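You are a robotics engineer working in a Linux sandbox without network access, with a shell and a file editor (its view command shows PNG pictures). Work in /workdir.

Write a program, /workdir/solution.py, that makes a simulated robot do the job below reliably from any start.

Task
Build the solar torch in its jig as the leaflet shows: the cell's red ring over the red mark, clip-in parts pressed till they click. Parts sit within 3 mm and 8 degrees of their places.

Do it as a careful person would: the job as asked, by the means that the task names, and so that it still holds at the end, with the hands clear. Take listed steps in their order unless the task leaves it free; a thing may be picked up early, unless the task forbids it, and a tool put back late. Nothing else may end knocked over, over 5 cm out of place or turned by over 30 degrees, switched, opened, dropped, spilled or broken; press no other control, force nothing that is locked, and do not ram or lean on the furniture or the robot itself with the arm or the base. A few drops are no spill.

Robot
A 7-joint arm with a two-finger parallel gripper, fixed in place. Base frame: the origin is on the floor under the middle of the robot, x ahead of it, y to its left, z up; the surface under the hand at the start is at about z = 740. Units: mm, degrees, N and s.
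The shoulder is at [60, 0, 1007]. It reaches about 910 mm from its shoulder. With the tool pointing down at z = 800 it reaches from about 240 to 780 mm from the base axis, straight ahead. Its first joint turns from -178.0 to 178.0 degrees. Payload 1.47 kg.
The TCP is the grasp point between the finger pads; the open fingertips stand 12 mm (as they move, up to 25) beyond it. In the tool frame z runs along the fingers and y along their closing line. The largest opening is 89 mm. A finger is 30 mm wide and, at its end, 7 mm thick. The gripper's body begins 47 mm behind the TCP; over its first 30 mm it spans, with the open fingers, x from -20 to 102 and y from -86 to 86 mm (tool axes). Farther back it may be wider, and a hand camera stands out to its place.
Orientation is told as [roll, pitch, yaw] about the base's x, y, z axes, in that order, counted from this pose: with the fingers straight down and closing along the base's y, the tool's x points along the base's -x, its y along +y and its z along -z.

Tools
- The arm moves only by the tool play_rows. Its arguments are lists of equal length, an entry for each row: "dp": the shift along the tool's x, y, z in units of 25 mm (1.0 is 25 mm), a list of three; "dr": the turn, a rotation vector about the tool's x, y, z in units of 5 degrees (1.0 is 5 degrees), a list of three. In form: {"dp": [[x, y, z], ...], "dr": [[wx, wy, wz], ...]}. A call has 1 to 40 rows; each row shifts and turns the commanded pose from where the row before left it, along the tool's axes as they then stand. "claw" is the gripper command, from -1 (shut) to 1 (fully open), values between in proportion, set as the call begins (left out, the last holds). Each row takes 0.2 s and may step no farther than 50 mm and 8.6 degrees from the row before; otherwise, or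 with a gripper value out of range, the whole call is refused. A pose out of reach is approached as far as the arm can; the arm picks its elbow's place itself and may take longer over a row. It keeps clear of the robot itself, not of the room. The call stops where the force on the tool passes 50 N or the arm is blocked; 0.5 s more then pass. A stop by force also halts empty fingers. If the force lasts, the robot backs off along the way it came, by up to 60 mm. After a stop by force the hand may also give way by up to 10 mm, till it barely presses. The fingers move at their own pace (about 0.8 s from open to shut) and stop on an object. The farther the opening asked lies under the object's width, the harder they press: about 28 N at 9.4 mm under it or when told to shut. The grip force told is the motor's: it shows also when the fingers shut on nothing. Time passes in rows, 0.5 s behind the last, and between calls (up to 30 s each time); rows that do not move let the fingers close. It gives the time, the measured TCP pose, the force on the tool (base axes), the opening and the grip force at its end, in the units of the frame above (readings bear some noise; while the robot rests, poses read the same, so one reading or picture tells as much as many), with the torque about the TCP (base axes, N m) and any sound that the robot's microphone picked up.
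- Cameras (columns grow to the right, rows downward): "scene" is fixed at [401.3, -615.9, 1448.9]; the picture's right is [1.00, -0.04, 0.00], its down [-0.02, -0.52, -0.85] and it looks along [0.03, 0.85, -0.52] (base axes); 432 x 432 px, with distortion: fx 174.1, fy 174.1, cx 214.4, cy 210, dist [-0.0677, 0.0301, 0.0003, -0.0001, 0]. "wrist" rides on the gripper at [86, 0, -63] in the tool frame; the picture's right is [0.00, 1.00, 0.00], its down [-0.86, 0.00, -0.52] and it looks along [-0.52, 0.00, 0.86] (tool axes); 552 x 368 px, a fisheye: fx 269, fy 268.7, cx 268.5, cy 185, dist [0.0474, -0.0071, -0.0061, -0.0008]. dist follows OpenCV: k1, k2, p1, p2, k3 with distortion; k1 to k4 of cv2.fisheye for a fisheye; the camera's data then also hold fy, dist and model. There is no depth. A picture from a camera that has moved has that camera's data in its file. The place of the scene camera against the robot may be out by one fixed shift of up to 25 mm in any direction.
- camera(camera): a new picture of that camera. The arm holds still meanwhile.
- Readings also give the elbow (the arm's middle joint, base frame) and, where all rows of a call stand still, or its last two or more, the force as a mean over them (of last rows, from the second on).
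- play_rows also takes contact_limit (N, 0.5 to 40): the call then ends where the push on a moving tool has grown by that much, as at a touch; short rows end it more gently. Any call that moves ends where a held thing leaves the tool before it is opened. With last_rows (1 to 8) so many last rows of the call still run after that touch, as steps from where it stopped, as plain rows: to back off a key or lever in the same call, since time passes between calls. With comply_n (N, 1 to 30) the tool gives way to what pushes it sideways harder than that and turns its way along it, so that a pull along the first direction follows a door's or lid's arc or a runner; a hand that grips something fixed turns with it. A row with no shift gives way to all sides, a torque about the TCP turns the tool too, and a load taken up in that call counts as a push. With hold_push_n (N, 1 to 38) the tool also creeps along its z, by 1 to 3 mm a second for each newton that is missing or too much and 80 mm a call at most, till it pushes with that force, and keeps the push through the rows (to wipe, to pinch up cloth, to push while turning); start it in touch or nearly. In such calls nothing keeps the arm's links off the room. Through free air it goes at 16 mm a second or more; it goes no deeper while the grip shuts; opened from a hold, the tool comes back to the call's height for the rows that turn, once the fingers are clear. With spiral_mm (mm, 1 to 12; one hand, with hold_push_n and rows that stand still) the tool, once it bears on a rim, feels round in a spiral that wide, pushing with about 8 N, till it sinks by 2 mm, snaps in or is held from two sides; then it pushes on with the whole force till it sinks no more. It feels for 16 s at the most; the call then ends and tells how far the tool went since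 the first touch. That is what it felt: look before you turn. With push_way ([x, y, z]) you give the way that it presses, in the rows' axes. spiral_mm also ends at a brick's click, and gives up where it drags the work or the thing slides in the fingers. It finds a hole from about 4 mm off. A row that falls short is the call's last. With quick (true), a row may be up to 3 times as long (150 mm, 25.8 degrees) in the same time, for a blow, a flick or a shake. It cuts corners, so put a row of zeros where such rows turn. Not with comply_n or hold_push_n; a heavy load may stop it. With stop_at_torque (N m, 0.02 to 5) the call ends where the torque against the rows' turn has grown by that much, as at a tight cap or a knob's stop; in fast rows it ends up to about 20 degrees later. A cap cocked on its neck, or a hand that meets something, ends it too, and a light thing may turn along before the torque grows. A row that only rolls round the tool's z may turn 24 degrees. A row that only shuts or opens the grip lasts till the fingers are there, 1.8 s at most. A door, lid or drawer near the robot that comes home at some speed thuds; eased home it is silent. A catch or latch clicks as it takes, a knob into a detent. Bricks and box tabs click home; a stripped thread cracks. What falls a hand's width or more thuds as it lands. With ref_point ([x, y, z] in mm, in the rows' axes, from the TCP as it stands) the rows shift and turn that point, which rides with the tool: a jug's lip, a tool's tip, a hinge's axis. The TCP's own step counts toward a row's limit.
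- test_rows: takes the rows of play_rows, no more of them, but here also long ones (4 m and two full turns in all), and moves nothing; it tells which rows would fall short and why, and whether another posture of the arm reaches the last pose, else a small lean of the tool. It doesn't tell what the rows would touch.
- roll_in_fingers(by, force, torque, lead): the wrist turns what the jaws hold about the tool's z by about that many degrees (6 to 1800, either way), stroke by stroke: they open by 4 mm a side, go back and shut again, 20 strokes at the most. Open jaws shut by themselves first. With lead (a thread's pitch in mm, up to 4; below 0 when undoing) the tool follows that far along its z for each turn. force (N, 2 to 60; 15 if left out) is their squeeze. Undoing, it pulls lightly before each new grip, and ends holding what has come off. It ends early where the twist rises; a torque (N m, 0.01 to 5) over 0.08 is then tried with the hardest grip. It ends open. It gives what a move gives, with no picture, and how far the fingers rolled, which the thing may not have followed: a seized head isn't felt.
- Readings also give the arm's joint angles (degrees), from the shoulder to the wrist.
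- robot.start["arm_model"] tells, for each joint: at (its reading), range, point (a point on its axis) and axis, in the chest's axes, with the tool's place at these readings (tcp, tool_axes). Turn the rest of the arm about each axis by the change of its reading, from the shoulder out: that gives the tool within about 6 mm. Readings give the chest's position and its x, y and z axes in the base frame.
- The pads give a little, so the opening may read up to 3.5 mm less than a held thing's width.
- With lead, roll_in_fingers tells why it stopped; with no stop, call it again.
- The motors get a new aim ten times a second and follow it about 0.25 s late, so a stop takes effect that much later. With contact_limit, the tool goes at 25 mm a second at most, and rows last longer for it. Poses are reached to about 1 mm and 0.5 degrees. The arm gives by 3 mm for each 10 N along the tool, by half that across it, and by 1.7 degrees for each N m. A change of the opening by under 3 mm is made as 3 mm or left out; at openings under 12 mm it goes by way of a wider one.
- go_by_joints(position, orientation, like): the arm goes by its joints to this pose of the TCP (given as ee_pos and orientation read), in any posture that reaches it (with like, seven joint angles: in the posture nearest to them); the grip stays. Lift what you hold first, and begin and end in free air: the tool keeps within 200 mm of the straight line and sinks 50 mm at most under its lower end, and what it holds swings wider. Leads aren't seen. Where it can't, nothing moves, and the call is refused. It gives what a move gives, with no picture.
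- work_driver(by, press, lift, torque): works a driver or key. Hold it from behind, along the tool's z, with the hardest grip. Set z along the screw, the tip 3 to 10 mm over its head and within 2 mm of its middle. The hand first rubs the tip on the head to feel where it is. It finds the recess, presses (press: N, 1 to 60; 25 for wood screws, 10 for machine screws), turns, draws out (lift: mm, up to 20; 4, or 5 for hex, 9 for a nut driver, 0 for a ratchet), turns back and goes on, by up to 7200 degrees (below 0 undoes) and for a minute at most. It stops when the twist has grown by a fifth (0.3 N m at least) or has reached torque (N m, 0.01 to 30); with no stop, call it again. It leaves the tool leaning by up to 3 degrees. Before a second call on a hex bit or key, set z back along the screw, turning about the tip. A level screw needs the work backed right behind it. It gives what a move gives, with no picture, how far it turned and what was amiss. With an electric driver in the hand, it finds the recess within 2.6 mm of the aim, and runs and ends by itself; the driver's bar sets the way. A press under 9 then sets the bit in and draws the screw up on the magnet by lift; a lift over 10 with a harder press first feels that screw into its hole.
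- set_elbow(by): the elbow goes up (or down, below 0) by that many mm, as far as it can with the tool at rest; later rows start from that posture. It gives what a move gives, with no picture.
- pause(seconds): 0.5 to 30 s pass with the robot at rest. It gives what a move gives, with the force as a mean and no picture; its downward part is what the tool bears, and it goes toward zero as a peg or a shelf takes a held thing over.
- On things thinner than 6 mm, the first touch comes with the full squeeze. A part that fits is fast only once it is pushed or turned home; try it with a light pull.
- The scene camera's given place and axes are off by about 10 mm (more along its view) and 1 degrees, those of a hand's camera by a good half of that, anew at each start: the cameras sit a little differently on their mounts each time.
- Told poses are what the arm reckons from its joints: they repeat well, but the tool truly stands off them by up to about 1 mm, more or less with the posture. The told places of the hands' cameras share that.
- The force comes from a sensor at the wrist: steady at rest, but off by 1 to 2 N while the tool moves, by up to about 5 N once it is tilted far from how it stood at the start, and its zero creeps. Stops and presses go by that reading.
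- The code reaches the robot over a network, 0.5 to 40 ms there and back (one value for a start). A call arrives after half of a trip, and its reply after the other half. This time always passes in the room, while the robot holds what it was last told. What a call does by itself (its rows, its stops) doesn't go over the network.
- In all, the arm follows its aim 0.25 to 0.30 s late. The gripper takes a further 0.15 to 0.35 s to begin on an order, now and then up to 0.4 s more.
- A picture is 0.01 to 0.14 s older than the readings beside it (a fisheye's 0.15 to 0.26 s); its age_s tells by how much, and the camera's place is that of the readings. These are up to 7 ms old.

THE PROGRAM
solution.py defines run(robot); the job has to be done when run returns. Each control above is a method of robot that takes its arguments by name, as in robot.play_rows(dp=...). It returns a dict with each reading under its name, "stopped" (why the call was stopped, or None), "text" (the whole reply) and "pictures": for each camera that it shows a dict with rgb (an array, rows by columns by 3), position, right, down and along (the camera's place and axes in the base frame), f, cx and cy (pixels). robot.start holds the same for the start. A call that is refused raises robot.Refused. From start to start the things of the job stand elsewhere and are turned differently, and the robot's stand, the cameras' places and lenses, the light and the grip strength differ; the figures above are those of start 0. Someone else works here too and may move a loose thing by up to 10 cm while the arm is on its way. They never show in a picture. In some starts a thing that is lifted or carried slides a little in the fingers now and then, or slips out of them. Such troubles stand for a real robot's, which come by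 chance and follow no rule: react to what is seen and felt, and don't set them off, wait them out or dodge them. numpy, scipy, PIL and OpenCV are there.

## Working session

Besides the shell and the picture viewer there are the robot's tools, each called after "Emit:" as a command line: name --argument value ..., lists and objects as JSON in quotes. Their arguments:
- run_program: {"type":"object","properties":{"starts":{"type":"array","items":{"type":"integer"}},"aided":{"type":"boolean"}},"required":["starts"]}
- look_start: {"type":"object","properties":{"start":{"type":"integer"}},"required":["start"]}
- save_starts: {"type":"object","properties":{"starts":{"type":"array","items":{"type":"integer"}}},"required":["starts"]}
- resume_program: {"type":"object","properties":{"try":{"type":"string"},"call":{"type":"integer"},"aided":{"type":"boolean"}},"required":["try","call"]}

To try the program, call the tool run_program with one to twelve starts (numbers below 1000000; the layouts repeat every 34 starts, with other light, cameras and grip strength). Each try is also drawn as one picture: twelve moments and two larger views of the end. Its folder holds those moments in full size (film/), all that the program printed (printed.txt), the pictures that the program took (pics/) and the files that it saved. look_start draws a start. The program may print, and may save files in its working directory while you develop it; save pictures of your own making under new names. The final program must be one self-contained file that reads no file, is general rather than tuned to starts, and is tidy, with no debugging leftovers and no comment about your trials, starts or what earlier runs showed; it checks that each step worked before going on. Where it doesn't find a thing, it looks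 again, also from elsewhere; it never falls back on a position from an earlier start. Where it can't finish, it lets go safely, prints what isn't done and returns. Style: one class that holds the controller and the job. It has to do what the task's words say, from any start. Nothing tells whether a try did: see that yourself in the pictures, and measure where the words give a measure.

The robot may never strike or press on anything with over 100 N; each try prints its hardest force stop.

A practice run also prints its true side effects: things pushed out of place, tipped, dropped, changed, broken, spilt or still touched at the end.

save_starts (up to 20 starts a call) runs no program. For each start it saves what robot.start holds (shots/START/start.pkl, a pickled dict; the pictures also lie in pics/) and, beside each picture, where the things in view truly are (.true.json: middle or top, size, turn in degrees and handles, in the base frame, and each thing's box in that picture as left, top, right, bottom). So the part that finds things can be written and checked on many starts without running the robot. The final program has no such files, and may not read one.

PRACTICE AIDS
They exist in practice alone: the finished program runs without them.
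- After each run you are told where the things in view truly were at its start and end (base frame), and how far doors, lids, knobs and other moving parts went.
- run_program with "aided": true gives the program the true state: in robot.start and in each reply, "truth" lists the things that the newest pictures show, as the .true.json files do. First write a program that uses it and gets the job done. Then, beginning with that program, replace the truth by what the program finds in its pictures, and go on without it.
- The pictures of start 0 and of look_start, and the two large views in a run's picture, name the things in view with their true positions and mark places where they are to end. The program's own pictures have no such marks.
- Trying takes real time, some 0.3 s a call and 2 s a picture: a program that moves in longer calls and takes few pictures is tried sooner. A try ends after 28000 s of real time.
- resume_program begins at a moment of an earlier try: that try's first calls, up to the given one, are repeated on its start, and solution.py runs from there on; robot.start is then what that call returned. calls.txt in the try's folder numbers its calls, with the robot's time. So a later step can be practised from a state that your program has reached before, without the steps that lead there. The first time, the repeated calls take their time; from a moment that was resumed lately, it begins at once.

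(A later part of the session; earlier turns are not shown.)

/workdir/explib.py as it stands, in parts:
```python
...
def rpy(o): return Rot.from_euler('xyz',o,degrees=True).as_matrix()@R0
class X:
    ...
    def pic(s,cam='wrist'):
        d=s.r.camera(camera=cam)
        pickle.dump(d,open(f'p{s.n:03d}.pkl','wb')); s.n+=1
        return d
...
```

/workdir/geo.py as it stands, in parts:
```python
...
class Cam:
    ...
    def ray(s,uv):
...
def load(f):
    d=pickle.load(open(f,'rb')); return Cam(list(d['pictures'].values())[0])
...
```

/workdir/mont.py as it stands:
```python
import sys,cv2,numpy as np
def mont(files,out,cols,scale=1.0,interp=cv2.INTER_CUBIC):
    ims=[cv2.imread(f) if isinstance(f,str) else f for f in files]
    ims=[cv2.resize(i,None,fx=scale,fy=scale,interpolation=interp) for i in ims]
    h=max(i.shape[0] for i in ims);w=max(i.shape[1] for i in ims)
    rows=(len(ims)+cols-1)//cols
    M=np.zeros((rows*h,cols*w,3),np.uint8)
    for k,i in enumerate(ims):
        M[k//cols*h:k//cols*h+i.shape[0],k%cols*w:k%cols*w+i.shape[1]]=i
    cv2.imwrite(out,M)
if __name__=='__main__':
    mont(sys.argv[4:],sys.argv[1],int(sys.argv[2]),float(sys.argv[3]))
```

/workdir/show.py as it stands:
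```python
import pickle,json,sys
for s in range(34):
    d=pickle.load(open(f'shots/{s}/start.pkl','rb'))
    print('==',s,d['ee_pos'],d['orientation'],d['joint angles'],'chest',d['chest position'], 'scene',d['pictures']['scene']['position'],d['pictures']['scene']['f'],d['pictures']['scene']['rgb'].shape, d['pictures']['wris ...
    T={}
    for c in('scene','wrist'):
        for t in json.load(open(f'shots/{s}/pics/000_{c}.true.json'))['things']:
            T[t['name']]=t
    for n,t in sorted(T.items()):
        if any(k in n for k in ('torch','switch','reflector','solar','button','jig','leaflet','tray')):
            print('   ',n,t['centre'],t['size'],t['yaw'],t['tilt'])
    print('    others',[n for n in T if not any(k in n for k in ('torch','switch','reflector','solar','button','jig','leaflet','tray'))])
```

View /workdir/v/a.png

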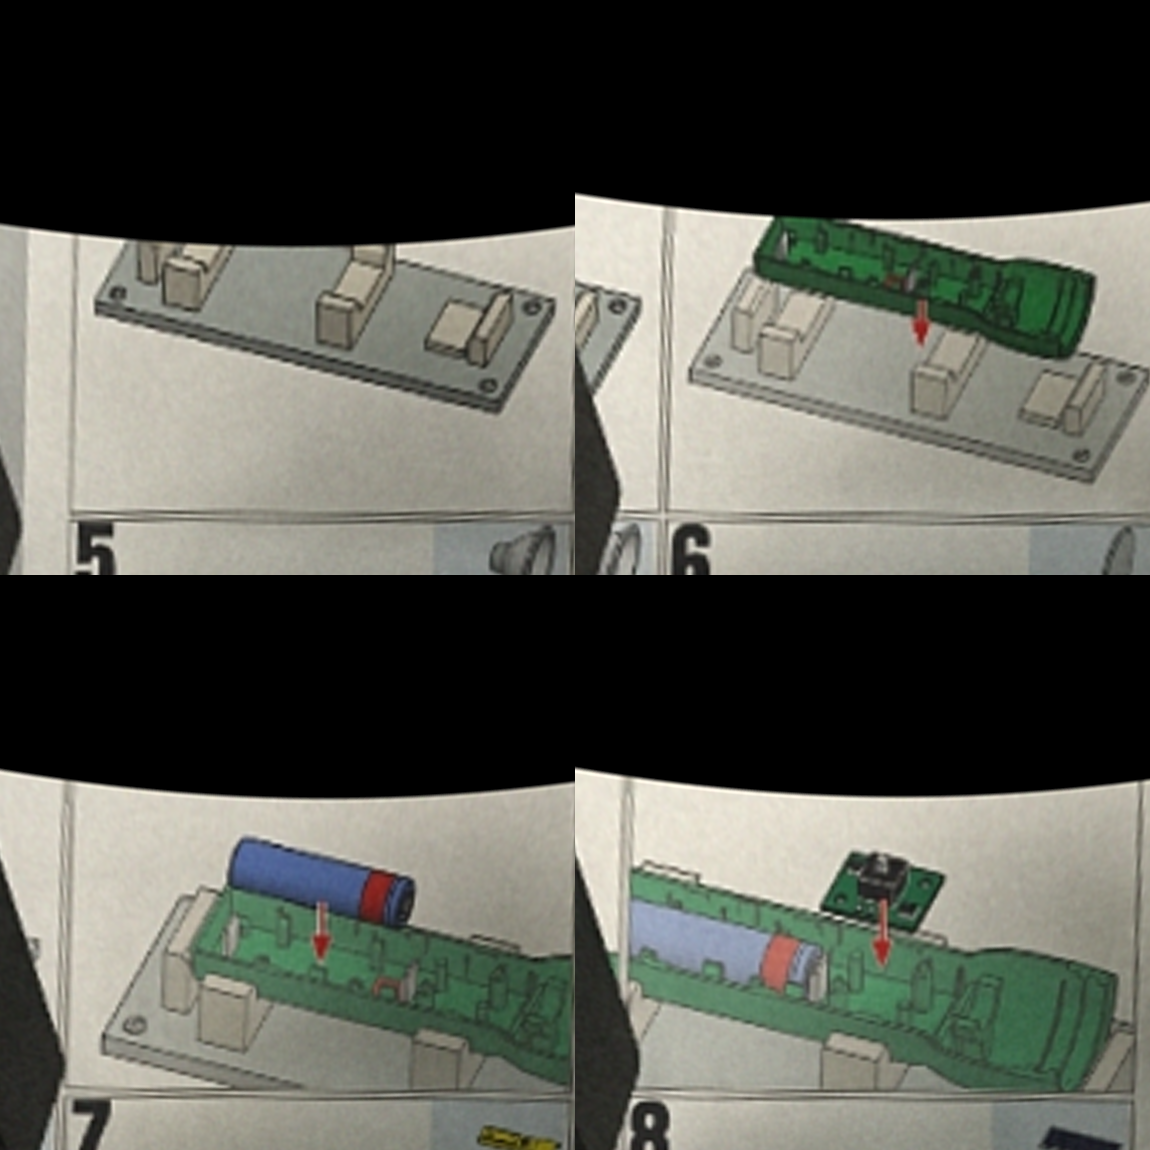

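View /workdir/v/b.png

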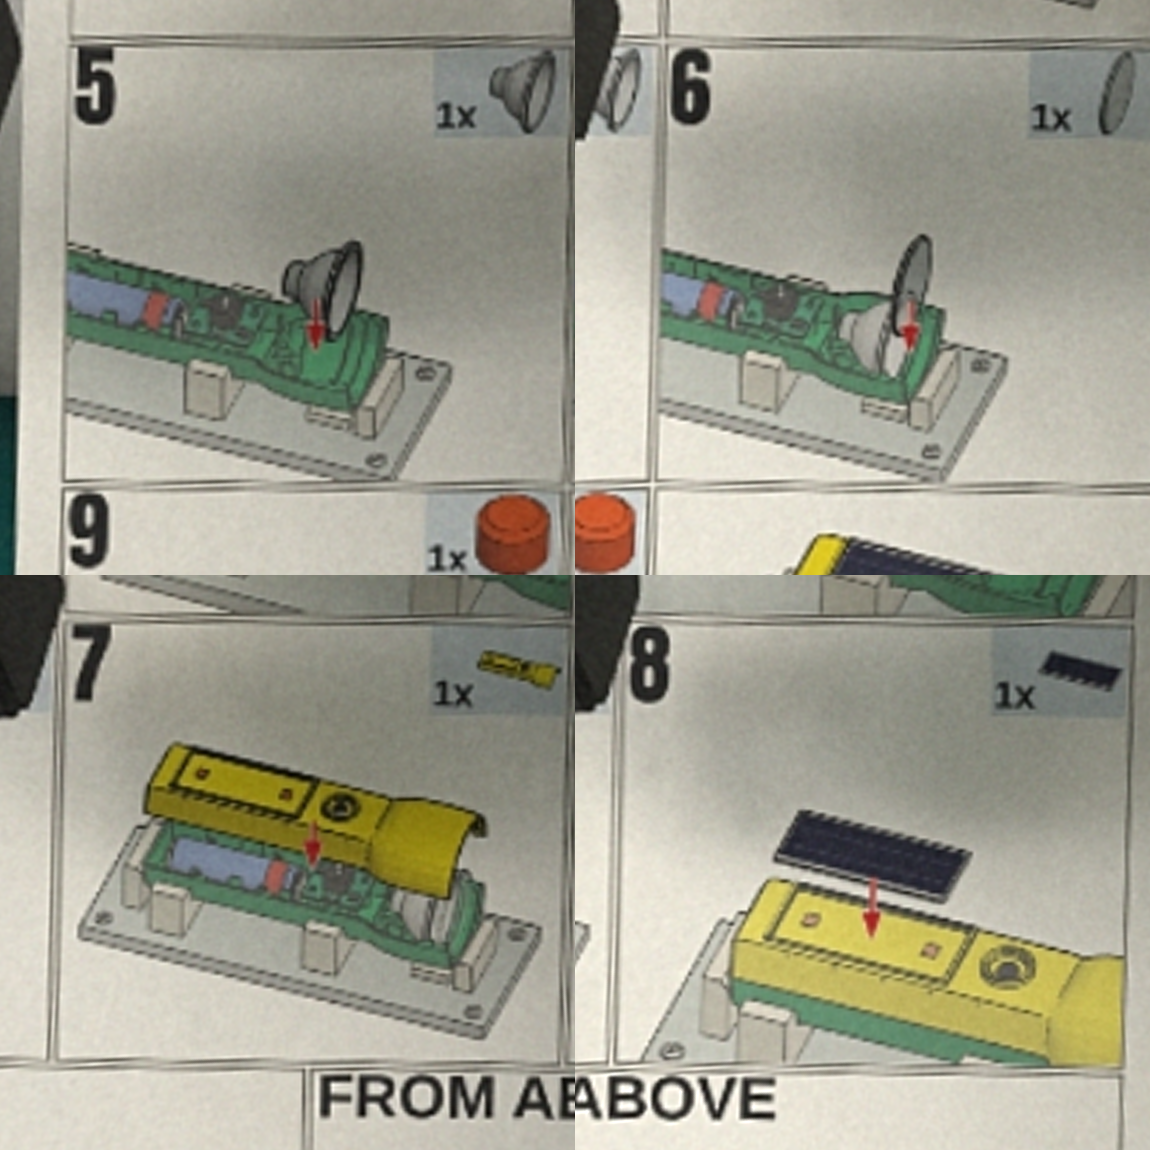

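View /workdir/v/c.png

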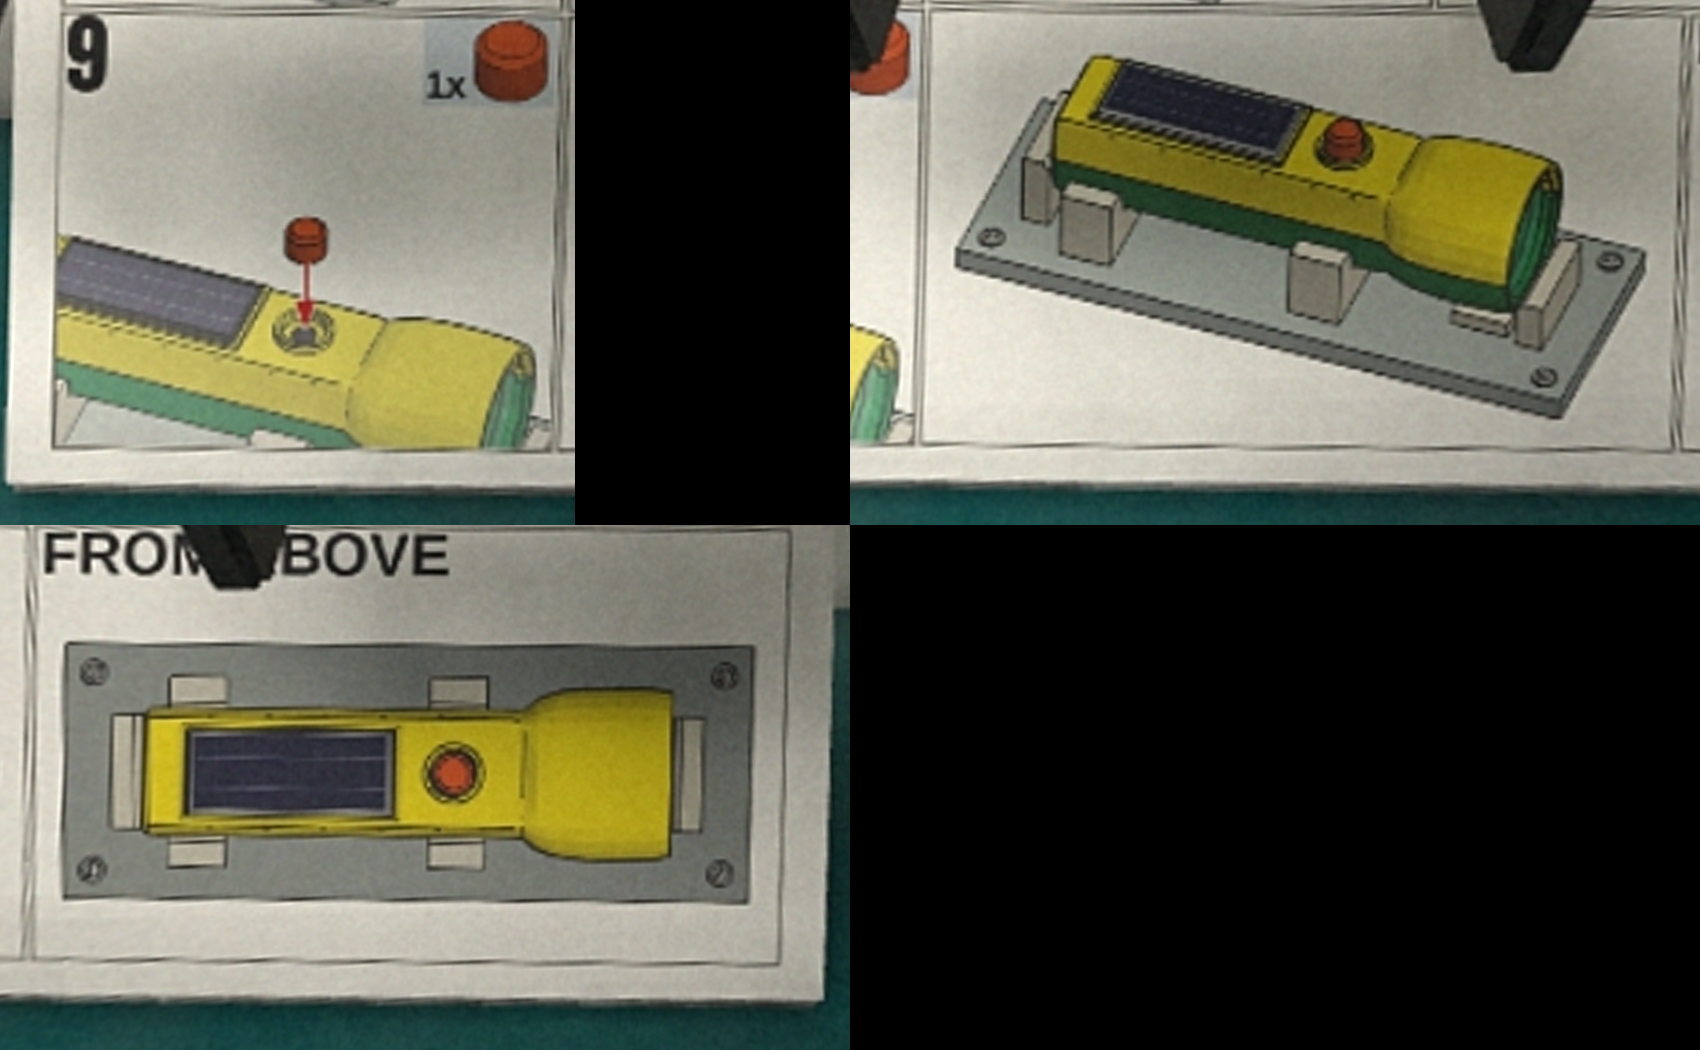

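```bash
cd /workdir
cat >> explib.py <<'E'
    def yawto(s,p,yaw,pitch=0,**k):
        # yaw unwrapped; interpolates euler angles
        o=s.last['orientation']; y0=s.yaw; pt0=s.pitch
        p=np.array(p,float);p0=s.p
        n=int(max(1,np.ceil(np.linalg.norm(p-p0)/40),np.ceil(np.hypot(yaw-y0,pitch-pt0)/7.5)))
        Rp=s.R;dp=[];dr=[]
        for i in range(1,n+1):
            Ri=rpy([0,pt0+(pitch-pt0)*i/n,y0+(yaw-y0)*i/n])
            dp.append((Rp.T@(p-p0)/n/25).tolist());dr.append((np.degrees(Rot.from_matrix(Rp.T@Ri).as_rotvec())/5).tolist());Rp=Ri
        for a in range(0,n,40):
            s.last=s.r.play_rows(dp=dp[a:a+40],dr=dr[a:a+40],**k)
        s.yaw=yaw;s.pitch=pitch
        print('yawto',p.round(1),yaw,pitch,'->',s.last['ee_pos'],s.last['orientation'],s.last['force'],s.last['stopped'],s.last['joint angles'])
        return s.last
    def joints(s,p,yaw):
        az=np.degrees(np.arctan2(p[1],p[0]-60))
        s.last=s.r.go_by_joints(position=list(map(float,p)),orientation=[0,0,(yaw+180)%360-180],like=[az,0,0,100,0,80,(az+360-yaw)%360-180])
        s.yaw=yaw;s.pitch=0
        print(s.last['text'])
    def look(s,t,yaw,pitch,tipz=805,ang=-8):
        R=rpy([0,pitch,yaw]); a=np.radians(31.3+ang)
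        d=R@np.array([-np.sin(a),0,np.cos(a)])
        low=min((R@np.array([x,0,z]))[2] for x,z in((-15,12),(15,12),(110,-47)))
        pz=tipz-low; off=R@np.array([86,0,-63.])
        dist=(t[2]-(pz+off[2]))/d[2]
        s.yawto(np.array(t)-d*dist-off,yaw,pitch); return s.pic()
E
cat > body.py <<'E'
def run(robot):
    x=X(robot)
    x.joints([500,0,950],90)
    g=np.array([487,147,751.]); u=np.array([np.cos(np.radians(-14)),np.sin(np.radians(-14)),0])
    for yaw in (76,166,256,346):
        for k in (-55,0,55):
            x.look(g+u*k,yaw,0,795,-12)
        for k in (-30,45):
            x.look(g+u*k,yaw,-20,795,5)
    for yaw in (270,180,90):
        for y in (55,-15,-85):
            x.look([550,y,760],yaw,0,800,-12)
        x.look([550,-15,760],yaw,-20,800,5)
    for yaw in (90,180,270):
        for k in (-50,40):
            x.look([396+k,-161,760],yaw,0,795,-12)
        x.look([396,-161,760],yaw,-20,800,5)
    x.yawto([550,0,900],270)
    for yaw in (270,90,20):
        for y in (55,-14,-90):
            x.look([715,y,760],yaw,0,805,-12)
        for y in (0,-90):
            x.look([715,y,760],yaw,-20,805,5)
        x.yawto([600,0,900],yaw)
    for g in (40,20,10,0):
        x.last=robot.play_rows(dp=[[0,0,0]],dr=[[0,0,0]],claw=g/44.5-1); print(x.last['text']); x.pic()
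E
cat explib.py body.py > solution.py
```

```text
(no output)
```

Emit:
run_program --starts '[6]' --aided true

```text
start 6: the program ran to its end; ended at 109 s after 125 calls; force stops 0; side effects: none; picture: runs/006_start6/film.png
truly, at the start (base frame, mm): green torch shell middle [487.0, 147.0, 751.0], turned -14.0 degrees; switch board middle [724.0, -14.0, 769.0], turned -93.0 degrees; reflector cup middle [610.0, -41.0, 753.0], turned 56.0 degrees; torch lens middle [711.0, -123.0, 766.0], turned -93.0 degrees; torch cell middle [682.0, 58.0, 758.0], turned 87.0 degrees; yellow torch shell middle [396.0, -161.0, 753.0], turned -174.0 degrees; narrow solar panel middle [729.0, 55.0, 764.0], turned -93.0 degrees; push button middle [641.0, -189.0, 745.0], turned 87.0 degrees; mirror disc middle [522.0, 286.0, 748.0], turned -90.0 degrees; lantern globe middle [522.0, 368.0, 777.0], turned -90.0 degrees; light bar middle [617.0, 305.0, 769.0], turned -90.0 degrees
truly, at the end (base frame, mm): green torch shell middle [487.0, 147.0, 751.0], turned -14.0 degrees; switch board middle [724.0, -14.0, 769.0], turned -93.0 degrees; reflector cup middle [610.0, -41.0, 753.0], turned 56.0 degrees; torch lens middle [711.0, -123.0, 766.0], turned -93.0 degrees; torch cell middle [682.0, 58.0, 758.0], turned 87.0 degrees; yellow torch shell middle [396.0, -161.0, 753.0], turned -174.0 degrees; narrow solar panel middle [729.0, 55.0, 764.0], turned -93.0 degrees; push button middle [641.0, -189.0, 745.0], turned 87.0 degrees; torch parts holder middle [703.0, -19.0, 759.0], turned -93.0 degrees; torch leaflet middle [884.0, 42.0, 873.0], turned -92.0 degrees; thumb bolt middle [723.0, 302.0, 814.0], turned -90.0 degrees; light bar middle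 [617.0, 305.0, 769.0], turned -90.0 degrees; mirror disc middle [522.0, 286.0, 748.0], turned -90.0 degrees; relay middle [607.0, -329.0, 761.0], turned -90.0 degrees; capacitor middle [662.0, -329.0, 765.0], turned -90.0 degrees; blue terminal block middle [552.0, -329.0, 755.0], turned -90.0 degrees
[17.0, 61.3, -24.7, 51.2, 22.7, 71.8, 157.1]
yawto [756.3   1.  817. ] 20 0 -> [756.2, 1.0, 817.3] [0.0, -0.3, 20.0] [0.3, -0.1, -0.1] None [12.7, 59.0, -25.1, 55.7, 22.9, 69.2, 150.7]
yawto [756.3 -75.  817. ] 20 0 -> [756.4, -74.3, 817.2] [0.2, 0.0, 19.9] [0.3, 0.0, 0.0] None [5.5, 61.0, -24.9, 51.7, 23.1, 71.3, 145.1]
yawto [682.7 -11.8 821.4] 20 -20 -> [682.7, -13.7, 820.4] [-0.3, -19.8, 19.9] [0.4, 0.1, 0.0] None [16.4, 31.4, -20.0, 107.5, 36.4, 28.2, 130.7]
yawto [ 682.7 -101.8  821.4] 20 -20 -> [683.2, -99.1, 821.7] [-0.1, -20.2, 20.3] [0.4, 0.1, 0.1] None [6.4, 32.8, -19.2, 104.0, 39.2, 32.3, 120.0]
yawto [600.   0. 900.] 20 0 -> [600.2, -0.3, 900.7] [0.1, -0.1, 19.9] [0.4, 0.0, -0.5] None [28.0, 19.5, -31.3, 106.3, 12.0, 57.4, 151.7]
time: 106.0
ee_pos: [600.3, -0.6, 900.9]
orientation: [0.2, 0.0, 19.9]
force: [0.5, -0.1, 0.1]
mean force: [0.41, 0.0, 0.0]
wrist_torque: [0.0, 0.07, 0.0]
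finger_gap: 40.0
finger_force: 0.0
joint angles: [27.9, 19.5, -31.2, 106.2, 12.1, 57.5, 151.7]
elbow: [197.1, 42.0, 1268.0]
joints allow a turn about the tool's z of: [50.0, -340.0]
chest position: [0.1, 0.1, 1007.0]
chest axes: [[1.0, 0.0, 0.0], [0.0, 1.0, 0.0], [0.0, 0.0, 1.0]]
time: 107.2
ee_pos: [600.3, -0.6, 900.9]
orientation: [0.2, 0.0, 19.9]
force: [0.4, 0.0, 0.0]
mean force: [0.38, 0.03, 0.0]
wrist_torque: [-0.01, 0.05, 0.0]
finger_gap: 20.1
finger_force: 0.0
joint angles: [27.9, 19.5, -31.2, 106.2, 12.1, 57.5, 151.7]
elbow: [197.1, 42.0, 1268.0]
joints allow a turn about the tool's z of: [50.0, -340.0]
chest position: [0.1, 0.1, 1007.0]
chest axes: [[1.0, 0.0, 0.0], [0.0, 1.0, 0.0], [0.0, 0.0, 1.0]]
time: 108.4
ee_pos: [600.3, -0.6, 900.9]
orientation: [0.2, 0.0, 19.9]
force: [0.3, 0.0, -0.1]
mean force: [0.39, 0.01, 0.02]
wrist_torque: [0.0, 0.04, 0.0]
finger_gap: 9.5
finger_force: 0.0
joint angles: [27.9, 19.5, -31.2, 106.2, 12.1, 57.5, 151.7]
elbow: [197.1, 42.0, 1268.0]
joints allow a turn about the tool's z of: [50.0, -340.0]
chest position: [0.1, 0.1, 1007.0]
chest axes: [[1.0, 0.0, 0.0], [0.0, 1.0, 0.0], [0.0, 0.0, 1.0]]
time: 109.4
ee_pos: [600.3, -0.6, 900.9]
orientation: [0.2, 0.0, 19.9]
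force: [0.5, 0.0, 0.0]
mean force: [0.38, 0.02, 0.0]
wrist_torque: [0.0, 0.07, 0.0]
finger_gap: 0.0
finger_force: 23.0
joint angles: [27.9, 19.5, -31.2, 106.2, 12.1, 57.5, 151.7]
elbow: [197.1, 42.0, 1268.0]
joints allow a turn about the tool's z of: [50.0, -340.0]
chest position: [0.1, 0.1, 1007.0]
chest axes: [[1.0, 0.0, 0.0], [0.0, 1.0, 0.0], [0.0, 0.0, 1.0]]
```

```bash
cd /workdir; python3 -c "
from geo import *
from mont import mont
C=[load(f'runs/006_start6/p{i:03d}.pkl') for i in range(60)]
mont([C[i].rgb[...,::-1].copy() for i in (0,1,2,4,6,10,12,14,17)],'v/a.png',3)
"
```

```text
(no output)
```

View /workdir/v/a.png

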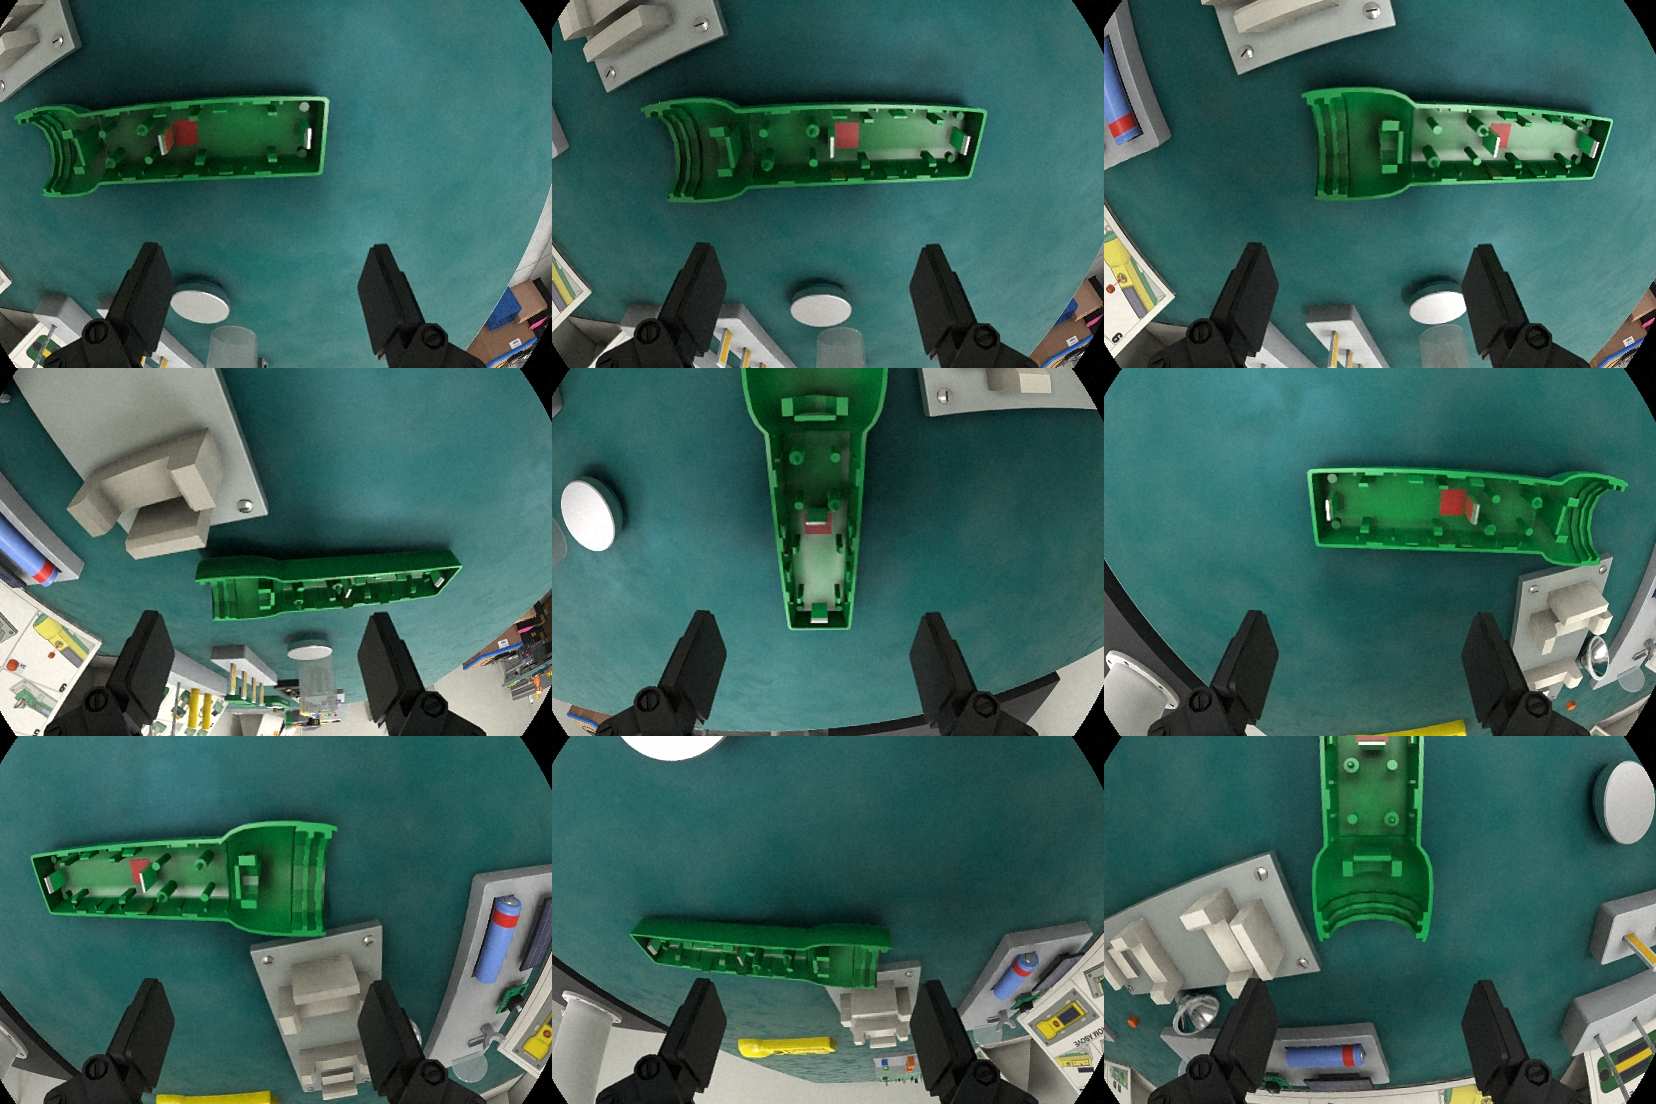

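```bash
cd /workdir && cat > ba.py <<'E'
from geo import *
import sys,glob
from scipy.optimize import least_squares
from scipy.spatial.transform import Rotation as Rot
import copy
def corrected(c,x):
    d=copy.copy(c); d.c=c.c+c.R@x[:3]; d.R=c.R@Rot.from_rotvec(np.radians(x[3:6])).as_matrix()
    if len(x)>6: d.f=c.f*(1+x[6]/100); d.pp=c.pp+x[7:9]
    return d
def pairs(C):
    sift=cv2.SIFT_create(contrastThreshold=0.02); F=[]
    for c in C:
        g=cv2.cvtColor(c.rgb,cv2.COLOR_RGB2GRAY)
        m=np.full(g.shape,255,np.uint8); m[235:,:180]=0; m[235:,350:]=0
        m[cv2.dilate((cv2.blur(c.rgb.max(2),(5,5))<12).astype(np.uint8),np.ones((9,9)))>0]=0
        k,d=sift.detectAndCompute(g,m); F.append((np.array([p.pt for p in k])-0.25,d))
    out=[];bf=cv2.BFMatcher()
    for i in range(len(C)):
        for j in range(i):
            if np.linalg.norm(C[i].c-C[j].c)>300: continue
            m=[a for a,b in bf.knnMatch(F[i][1],F[j][1],k=2) if a.distance<.7*b.distance]
            if len(m)<4: continue
            a=F[i][0][[q.queryIdx for q in m]]; b=F[j][0][[q.trainIdx for q in m]]
            e,P=epi(C[i],C[j],a,b)
            ok=(abs(e)<30)&(P[:,2]>700)&(P[:,2]<900)
            if ok.sum()>3: out.append((i,j,a[ok],b[ok]))
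    return out
def epi(c1,c2,a,b):
    u=c1.ray(a);v=c2.ray(b);n=np.cross(u,v);nn=np.linalg.norm(n,axis=1)+1e-9;d=c2.c-c1.c
    s=(np.cross(d,v)*n).sum(1)/nn**2;t=(np.cross(d,u)*n).sum(1)/nn**2
    return (n@d)/nn/np.hypot(s,t)*269,(c1.c+u*s[:,None]+c2.c+v*t[:,None])/2
if __name__=='__main__':
    run=sys.argv[1]; C=[load(f) for f in sorted(glob.glob(run+'/p[0-9]*.pkl'))]
    Pp=pairs(C); print(len(Pp),sum(len(p[2]) for p in Pp))
    def res(x,per=None):
        D=[corrected(c,x) for c in C]
        return np.concatenate([epi(D[i],D[j],a,b)[0] for i,j,a,b in Pp])
    x=np.zeros(6)
    for sc in (5,1,.5):
        r=least_squares(res,x,loss='cauchy',f_scale=sc); x=r.x; print(x.round(2),np.median(abs(r.fun)))
    r=least_squares(res,np.r_[x,0,0,0],loss='cauchy',f_scale=.5); print(r.x.round(2),np.median(abs(r.fun)))
    pickle.dump((x,Pp),open(run+'/cal.pk','wb'))
    D=[corrected(c,x) for c in C]
    Z=np.concatenate([epi(D[i],D[j],a,b)[1][abs(epi(D[i],D[j],a,b)[0])<1,2] for i,j,a,b in Pp])
    h,e=np.histogram(Z,np.arange(730,790,1)); print(list(zip(e[:-1].tolist(),h.tolist())))
E
time python3 ba.py runs/006_start6
```

```text
486 5753
[ 1.22 -3.48 -4.88 -0.44 -0.04 -0.38] 1.3363358925898166
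[ 2.36 -2.89 -5.65 -0.38 -0.39 -0.36] 1.2588413888372432
[ 2.47 -2.87 -5.56 -0.38 -0.42 -0.36] 1.2547791960957666
[ 2.02 -2.66 -6.84 -0.66 -1.46 -0.34  0.56 -5.54  1.25] 1.2452644270872606
[(730, 4), (731, 6), (732, 6), (733, 2), (734, 4), (735, 10), (736, 7), (737, 12), (738, 16), (739, 14), (740, 22), (741, 16), (742, 19), (743, 20), (744, 16), (745, 39), (746, 53), (747, 30), (748, 22), (749, 31), (750, 40), (751, 28), (752, 36), (753, 67), (754, 67), (755, 58), (756, 48), (757, 47), (758, 36), (759, 53), (760, 47), (761, 56), (762, 66), (763, 65), (764, 67), (765, 77), (766, 57), (767, 75), (768, 54), (769, 44), (770, 42), (771, 39), (772, 34), (773, 52), (774, 24), (775, 42), (776, 23), (777, 29), (778, 32), (779, 17), (780, 32), (781, 20), (782, 28), (783, 30), (784, 26), (785, 15), (786, 14), (787, 24), (788, 19)]/workdir/ba.py:31: RuntimeWarning: invalid value encountered in divide
  return (n@d)/nn/np.hypot(s,t)*269,(c1.c+u*s[:,None]+c2.c+v*t[:,None])/2

real	0m27.620s
user	0m33.751s
sys	0m0.463s
```

```bash
cd /workdir && cat > body.py <<'E'
def run(robot):
    x=X(robot)
    x.joints([500,0,950],90)
    def pr(t): 
        c=robot.camera(camera='wrist')['pictures']['wrist'] if t.startswith('c') else None
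        print(t,x.last['time'],x.last['ee_pos'],x.last['orientation'],x.last['force'],None if c is None else (c['position'],c['age_s'],c['along']))
    x.yawto([600,50,850],120)
    pr('c')
    for i in range(3):
        x.last=robot.pause(seconds=.5); pr('c pause')
    print(x.last['text'])
    for i in range(2):
        x.last=robot.play_rows(dp=[[0,0,0]],dr=[[0,0,0]]); pr('zero')
    x.yawto([600,0,850],90)
    x.last=robot.pause(seconds=.5); pr('pause')
    for d in ([.3,0,0],)*3+([-.3,0,0],)*3+([0,.3,0],)*3+([0,-.3,0],)*3+([0,0,.3],)*2+([0,0,-.3],)*2+([2,0,0],[-2,0,0],[0,2,0],[0,-2,0],[0,0,5],[0,0,-5]):
        x.last=robot.play_rows(dp=[list(np.array(d)/25)],dr=[[0,0,0]]); pr('step %s'%d)
    for k in range(3):
        x.last=robot.play_rows(dp=[[1.5,0,0]]*2,dr=[[0,0,0]]*2); pr('big')
        x.last=robot.play_rows(dp=[[-1.5,0,0]]*2,dr=[[0,0,0]]*2); pr('big back')
    for k in range(2):
        x.last=robot.play_rows(dp=[[1.5,0,0]]*2+[[0,0,0]]*2,dr=[[0,0,0]]*4); pr('big+0')
        x.last=robot.play_rows(dp=[[-1.5,0,0]]*2+[[0,0,0]]*2,dr=[[0,0,0]]*4); pr('big back+0')
    print(robot.test_rows(dp=[[0,10,0]],dr=[[0,0,0]]))
    print(robot.test_rows(dp=[[0,1,0]],dr=[[0,0,0]]))
    x.yawto([450,0,800],90)
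    x.last=robot.play_rows(dp=[[0,0,0]],dr=[[0,0,0]],claw=-1); pr('shut')
    x.last=robot.play_rows(dp=[[0,0,.2]]*10,dr=[[0,0,0]]*10,contact_limit=3); pr('touch'); print(x.last)
    for i in range(2):
        x.last=robot.pause(seconds=.5); pr('pause')
    for i in range(2):
        x.last=robot.play_rows(dp=[[0,0,0]],dr=[[0,0,0]]); pr('zero')
    for i in range(4):
        x.last=robot.play_rows(dp=[[0,0,1/25]],dr=[[0,0,0]]); pr('down1')
    for i in range(10):
        x.last=robot.play_rows(dp=[[0,0,-1/25]],dr=[[0,0,0]]); pr('up1')
    x.last=robot.play_rows(dp=[[0,0,.02]]*20,dr=[[0,0,0]]*20,contact_limit=2); pr('touch slow'); print(x.last['text'])
    x.last=robot.play_rows(dp=[[0,0,0]]*10,dr=[[0,0,0]]*10,hold_push_n=15); pr('hold'); print(x.last['text'])
    x.last=robot.pause(seconds=.5); pr('pause')
    x.last=robot.play_rows(dp=[[0,0,-1]],dr=[[0,0,0]]); pr('up25')
    x.last=robot.play_rows(dp=[[0,0,0]],dr=[[0,0,0]],claw=1); pr('open')
    x.last=robot.play_rows(dp=[[0,0,.1]]*20,dr=[[0,0,0]]*20,contact_limit=2); pr('touch open'); print(x.last['text'])
    x.last=robot.play_rows(dp=[[0,0,-1.8]],dr=[[0,0,0]]); pr('up25')
E
cat explib.py body.py > solution.py
```

```text
(no output)
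```

Emit:
run_program --starts '[6]' --aided true

```text
start 6: the program ran to its end; ended at 78 s after 75 calls; force stops 0; side effects: none; picture: runs/007_start6/film.png
truly, at the start (base frame, mm): green torch shell middle [487.0, 147.0, 751.0], turned -14.0 degrees; switch board middle [724.0, -14.0, 769.0], turned -93.0 degrees; reflector cup middle [610.0, -41.0, 753.0], turned 56.0 degrees; torch lens middle [711.0, -123.0, 766.0], turned -93.0 degrees; torch cell middle [682.0, 58.0, 758.0], turned 87.0 degrees; yellow torch shell middle [396.0, -161.0, 753.0], turned -174.0 degrees; narrow solar panel middle [729.0, 55.0, 764.0], turned -93.0 degrees; push button middle [641.0, -189.0, 745.0], turned 87.0 degrees; mirror disc middle [522.0, 286.0, 748.0], turned -90.0 degrees; lantern globe middle [522.0, 368.0, 777.0], turned -90.0 degrees; light bar middle [617.0, 305.0, 769.0], turned -90.0 degrees
truly, at the end (base frame, mm): green torch shell middle [487.0, 147.0, 751.0], turned -14.0 degrees; switch board middle [724.0, -14.0, 769.0], turned -93.0 degrees; reflector cup middle [610.0, -41.0, 753.0], turned 56.0 degrees; torch lens middle [711.0, -123.0, 766.0], turned -93.0 degrees; torch cell middle [682.0, 58.0, 758.0], turned 87.0 degrees; yellow torch shell middle [396.0, -161.0, 753.0], turned -174.0 degrees; narrow solar panel middle [729.0, 55.0, 764.0], turned -93.0 degrees; torch parts holder middle [703.0, -19.0, 759.0], turned -93.0 degrees; mirror disc middle [522.0, 286.0, 748.0], turned -90.0 degrees; light bar middle [617.0, 305.0, 769.0], turned -90.0 degrees; lantern globe middle [522.0, 368.0, 777.0], turned -90.0 degrees; light bar middle [617.0, 347.0, 769.0], turned -90.0 degrees; light bar holder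 middle [617.0, 368.0, 749.0], turned -90.0 degrees; thumb bolt middle [723.0, 302.0, 814.0], turned -90.0 degrees; light bar middle [617.0, 389.0, 769.0], turned -90.0 degrees; torch leaflet middle [884.0, 42.0, 873.0], turned -92.0 degrees
 0.6] None
up1 60.5 [449.6, -0.3, 765.6] [0.0, -0.1, 89.9] [0.4, -0.2, -0.1] None
up1 61.2 [449.8, -0.3, 766.6] [0.0, -0.1, 89.9] [0.2, -0.1, 0.0] None
up1 62.0 [450.0, -0.2, 767.5] [0.0, -0.1, 89.9] [0.2, 0.0, 0.0] None
up1 62.8 [450.0, -0.2, 768.6] [0.0, -0.1, 89.9] [0.2, -0.2, -0.3] None
up1 63.6 [450.1, -0.4, 769.7] [0.0, -0.1, 89.9] [0.1, -0.2, -0.1] None
up1 64.4 [449.9, -0.2, 770.7] [0.0, -0.1, 89.9] [0.3, -0.2, -0.2] None
touch slow 67.7 [449.9, -0.4, 764.4] [0.0, -0.1, 89.9] [0.5, 0.0, 0.5] None
time: 67.7
ee_pos: [449.9, -0.4, 764.4]
orientation: [0.0, -0.1, 89.9]
force: [0.5, 0.0, 0.5]
wrist_torque: [-0.01, 0.06, -0.01]
finger_gap: 0.0
finger_force: 22.3
joint angles: [1.6, 9.0, -1.6, 145.8, 0.8, 25.1, 89.4]
elbow: [157.9, 1.0, 1288.0]
joints allow a turn about the tool's z of: [90.0, -310.0]
chest position: [0.1, 0.1, 1007.0]
chest axes: [[1.0, 0.0, 0.0], [0.0, 1.0, 0.0], [0.0, 0.0, 1.0]]
stopped in row 14: the force on the tool changed by as much as was asked; the commanded pose now lies on the row's line, as far along as the tool got
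hold 70.3 [450.0, -0.3, 764.4] [0.0, 0.0, 89.9] [-5.7, -0.1, 14.9] None
time: 70.3
ee_pos: [450.0, -0.3, 764.4]
orientation: [0.0, 0.0, 89.9]
force: [-5.7, -0.1, 14.9]
mean force: [-5.62, -0.12, 14.8]
wrist_torque: [-0.03, 0.2, -0.01]
finger_gap: 0.0
finger_force: 22.1
joint angles: [1.7, 9.1, -1.6, 145.7, 0.7, 25.2, 89.5]
elbow: [157.9, 1.0, 1288.0]
joints allow a turn about the tool's z of: [90.0, -310.0]
chest position: [-0.2, 0.1, 1007.0]
chest axes: [[1.0, 0.0, 0.0004], [0.0, 1.0, 0.0], [-0.0004, 0.0, 1.0]]
pause 71.3 [450.0, -0.3, 764.4] [0.0, 0.0, 89.9] [-5.7, -0.2, 14.8] None
up25 72.1 [449.4, -0.2, 783.7] [-0.1, -0.1, 89.9] [0.5, -0.1, 0.0] None
open 73.8 [449.4, -0.1, 783.7] [-0.1, -0.1, 89.9] [0.4, 0.0, -0.2] None
touch open 77.3 [450.1, -0.3, 752.2] [0.0, -0.1, 89.9] [0.4, 0.0, 0.4] None
time: 77.3
ee_pos: [450.1, -0.3, 752.2]
orientation: [0.0, -0.1, 89.9]
force: [0.4, 0.0, 0.4]
wrist_torque: [0.0, 0.09, 0.01]
finger_gap: 88.7
finger_force: 0.2
joint angles: [1.7, 11.3, -1.7, 145.7, 1.0, 23.0, 89.2]
elbow: [168.9, 2.0, 1283.9]
joints allow a turn about the tool's z of: [130.0, -310.0]
chest position: [0.1, 0.1, 1007.0]
chest axes: [[1.0, 0.0, 0.0], [0.0, 1.0, 0.0], [0.0, 0.0, 1.0]]
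stopped in row 15: the force on the tool changed by as much as was asked; the commanded pose now lies on the row's line, as far along as the tool got
up25 78.1 [449.0, -0.1, 797.0] [-0.1, -0.1, 89.9] [0.3, -0.2, 0.1] None
```

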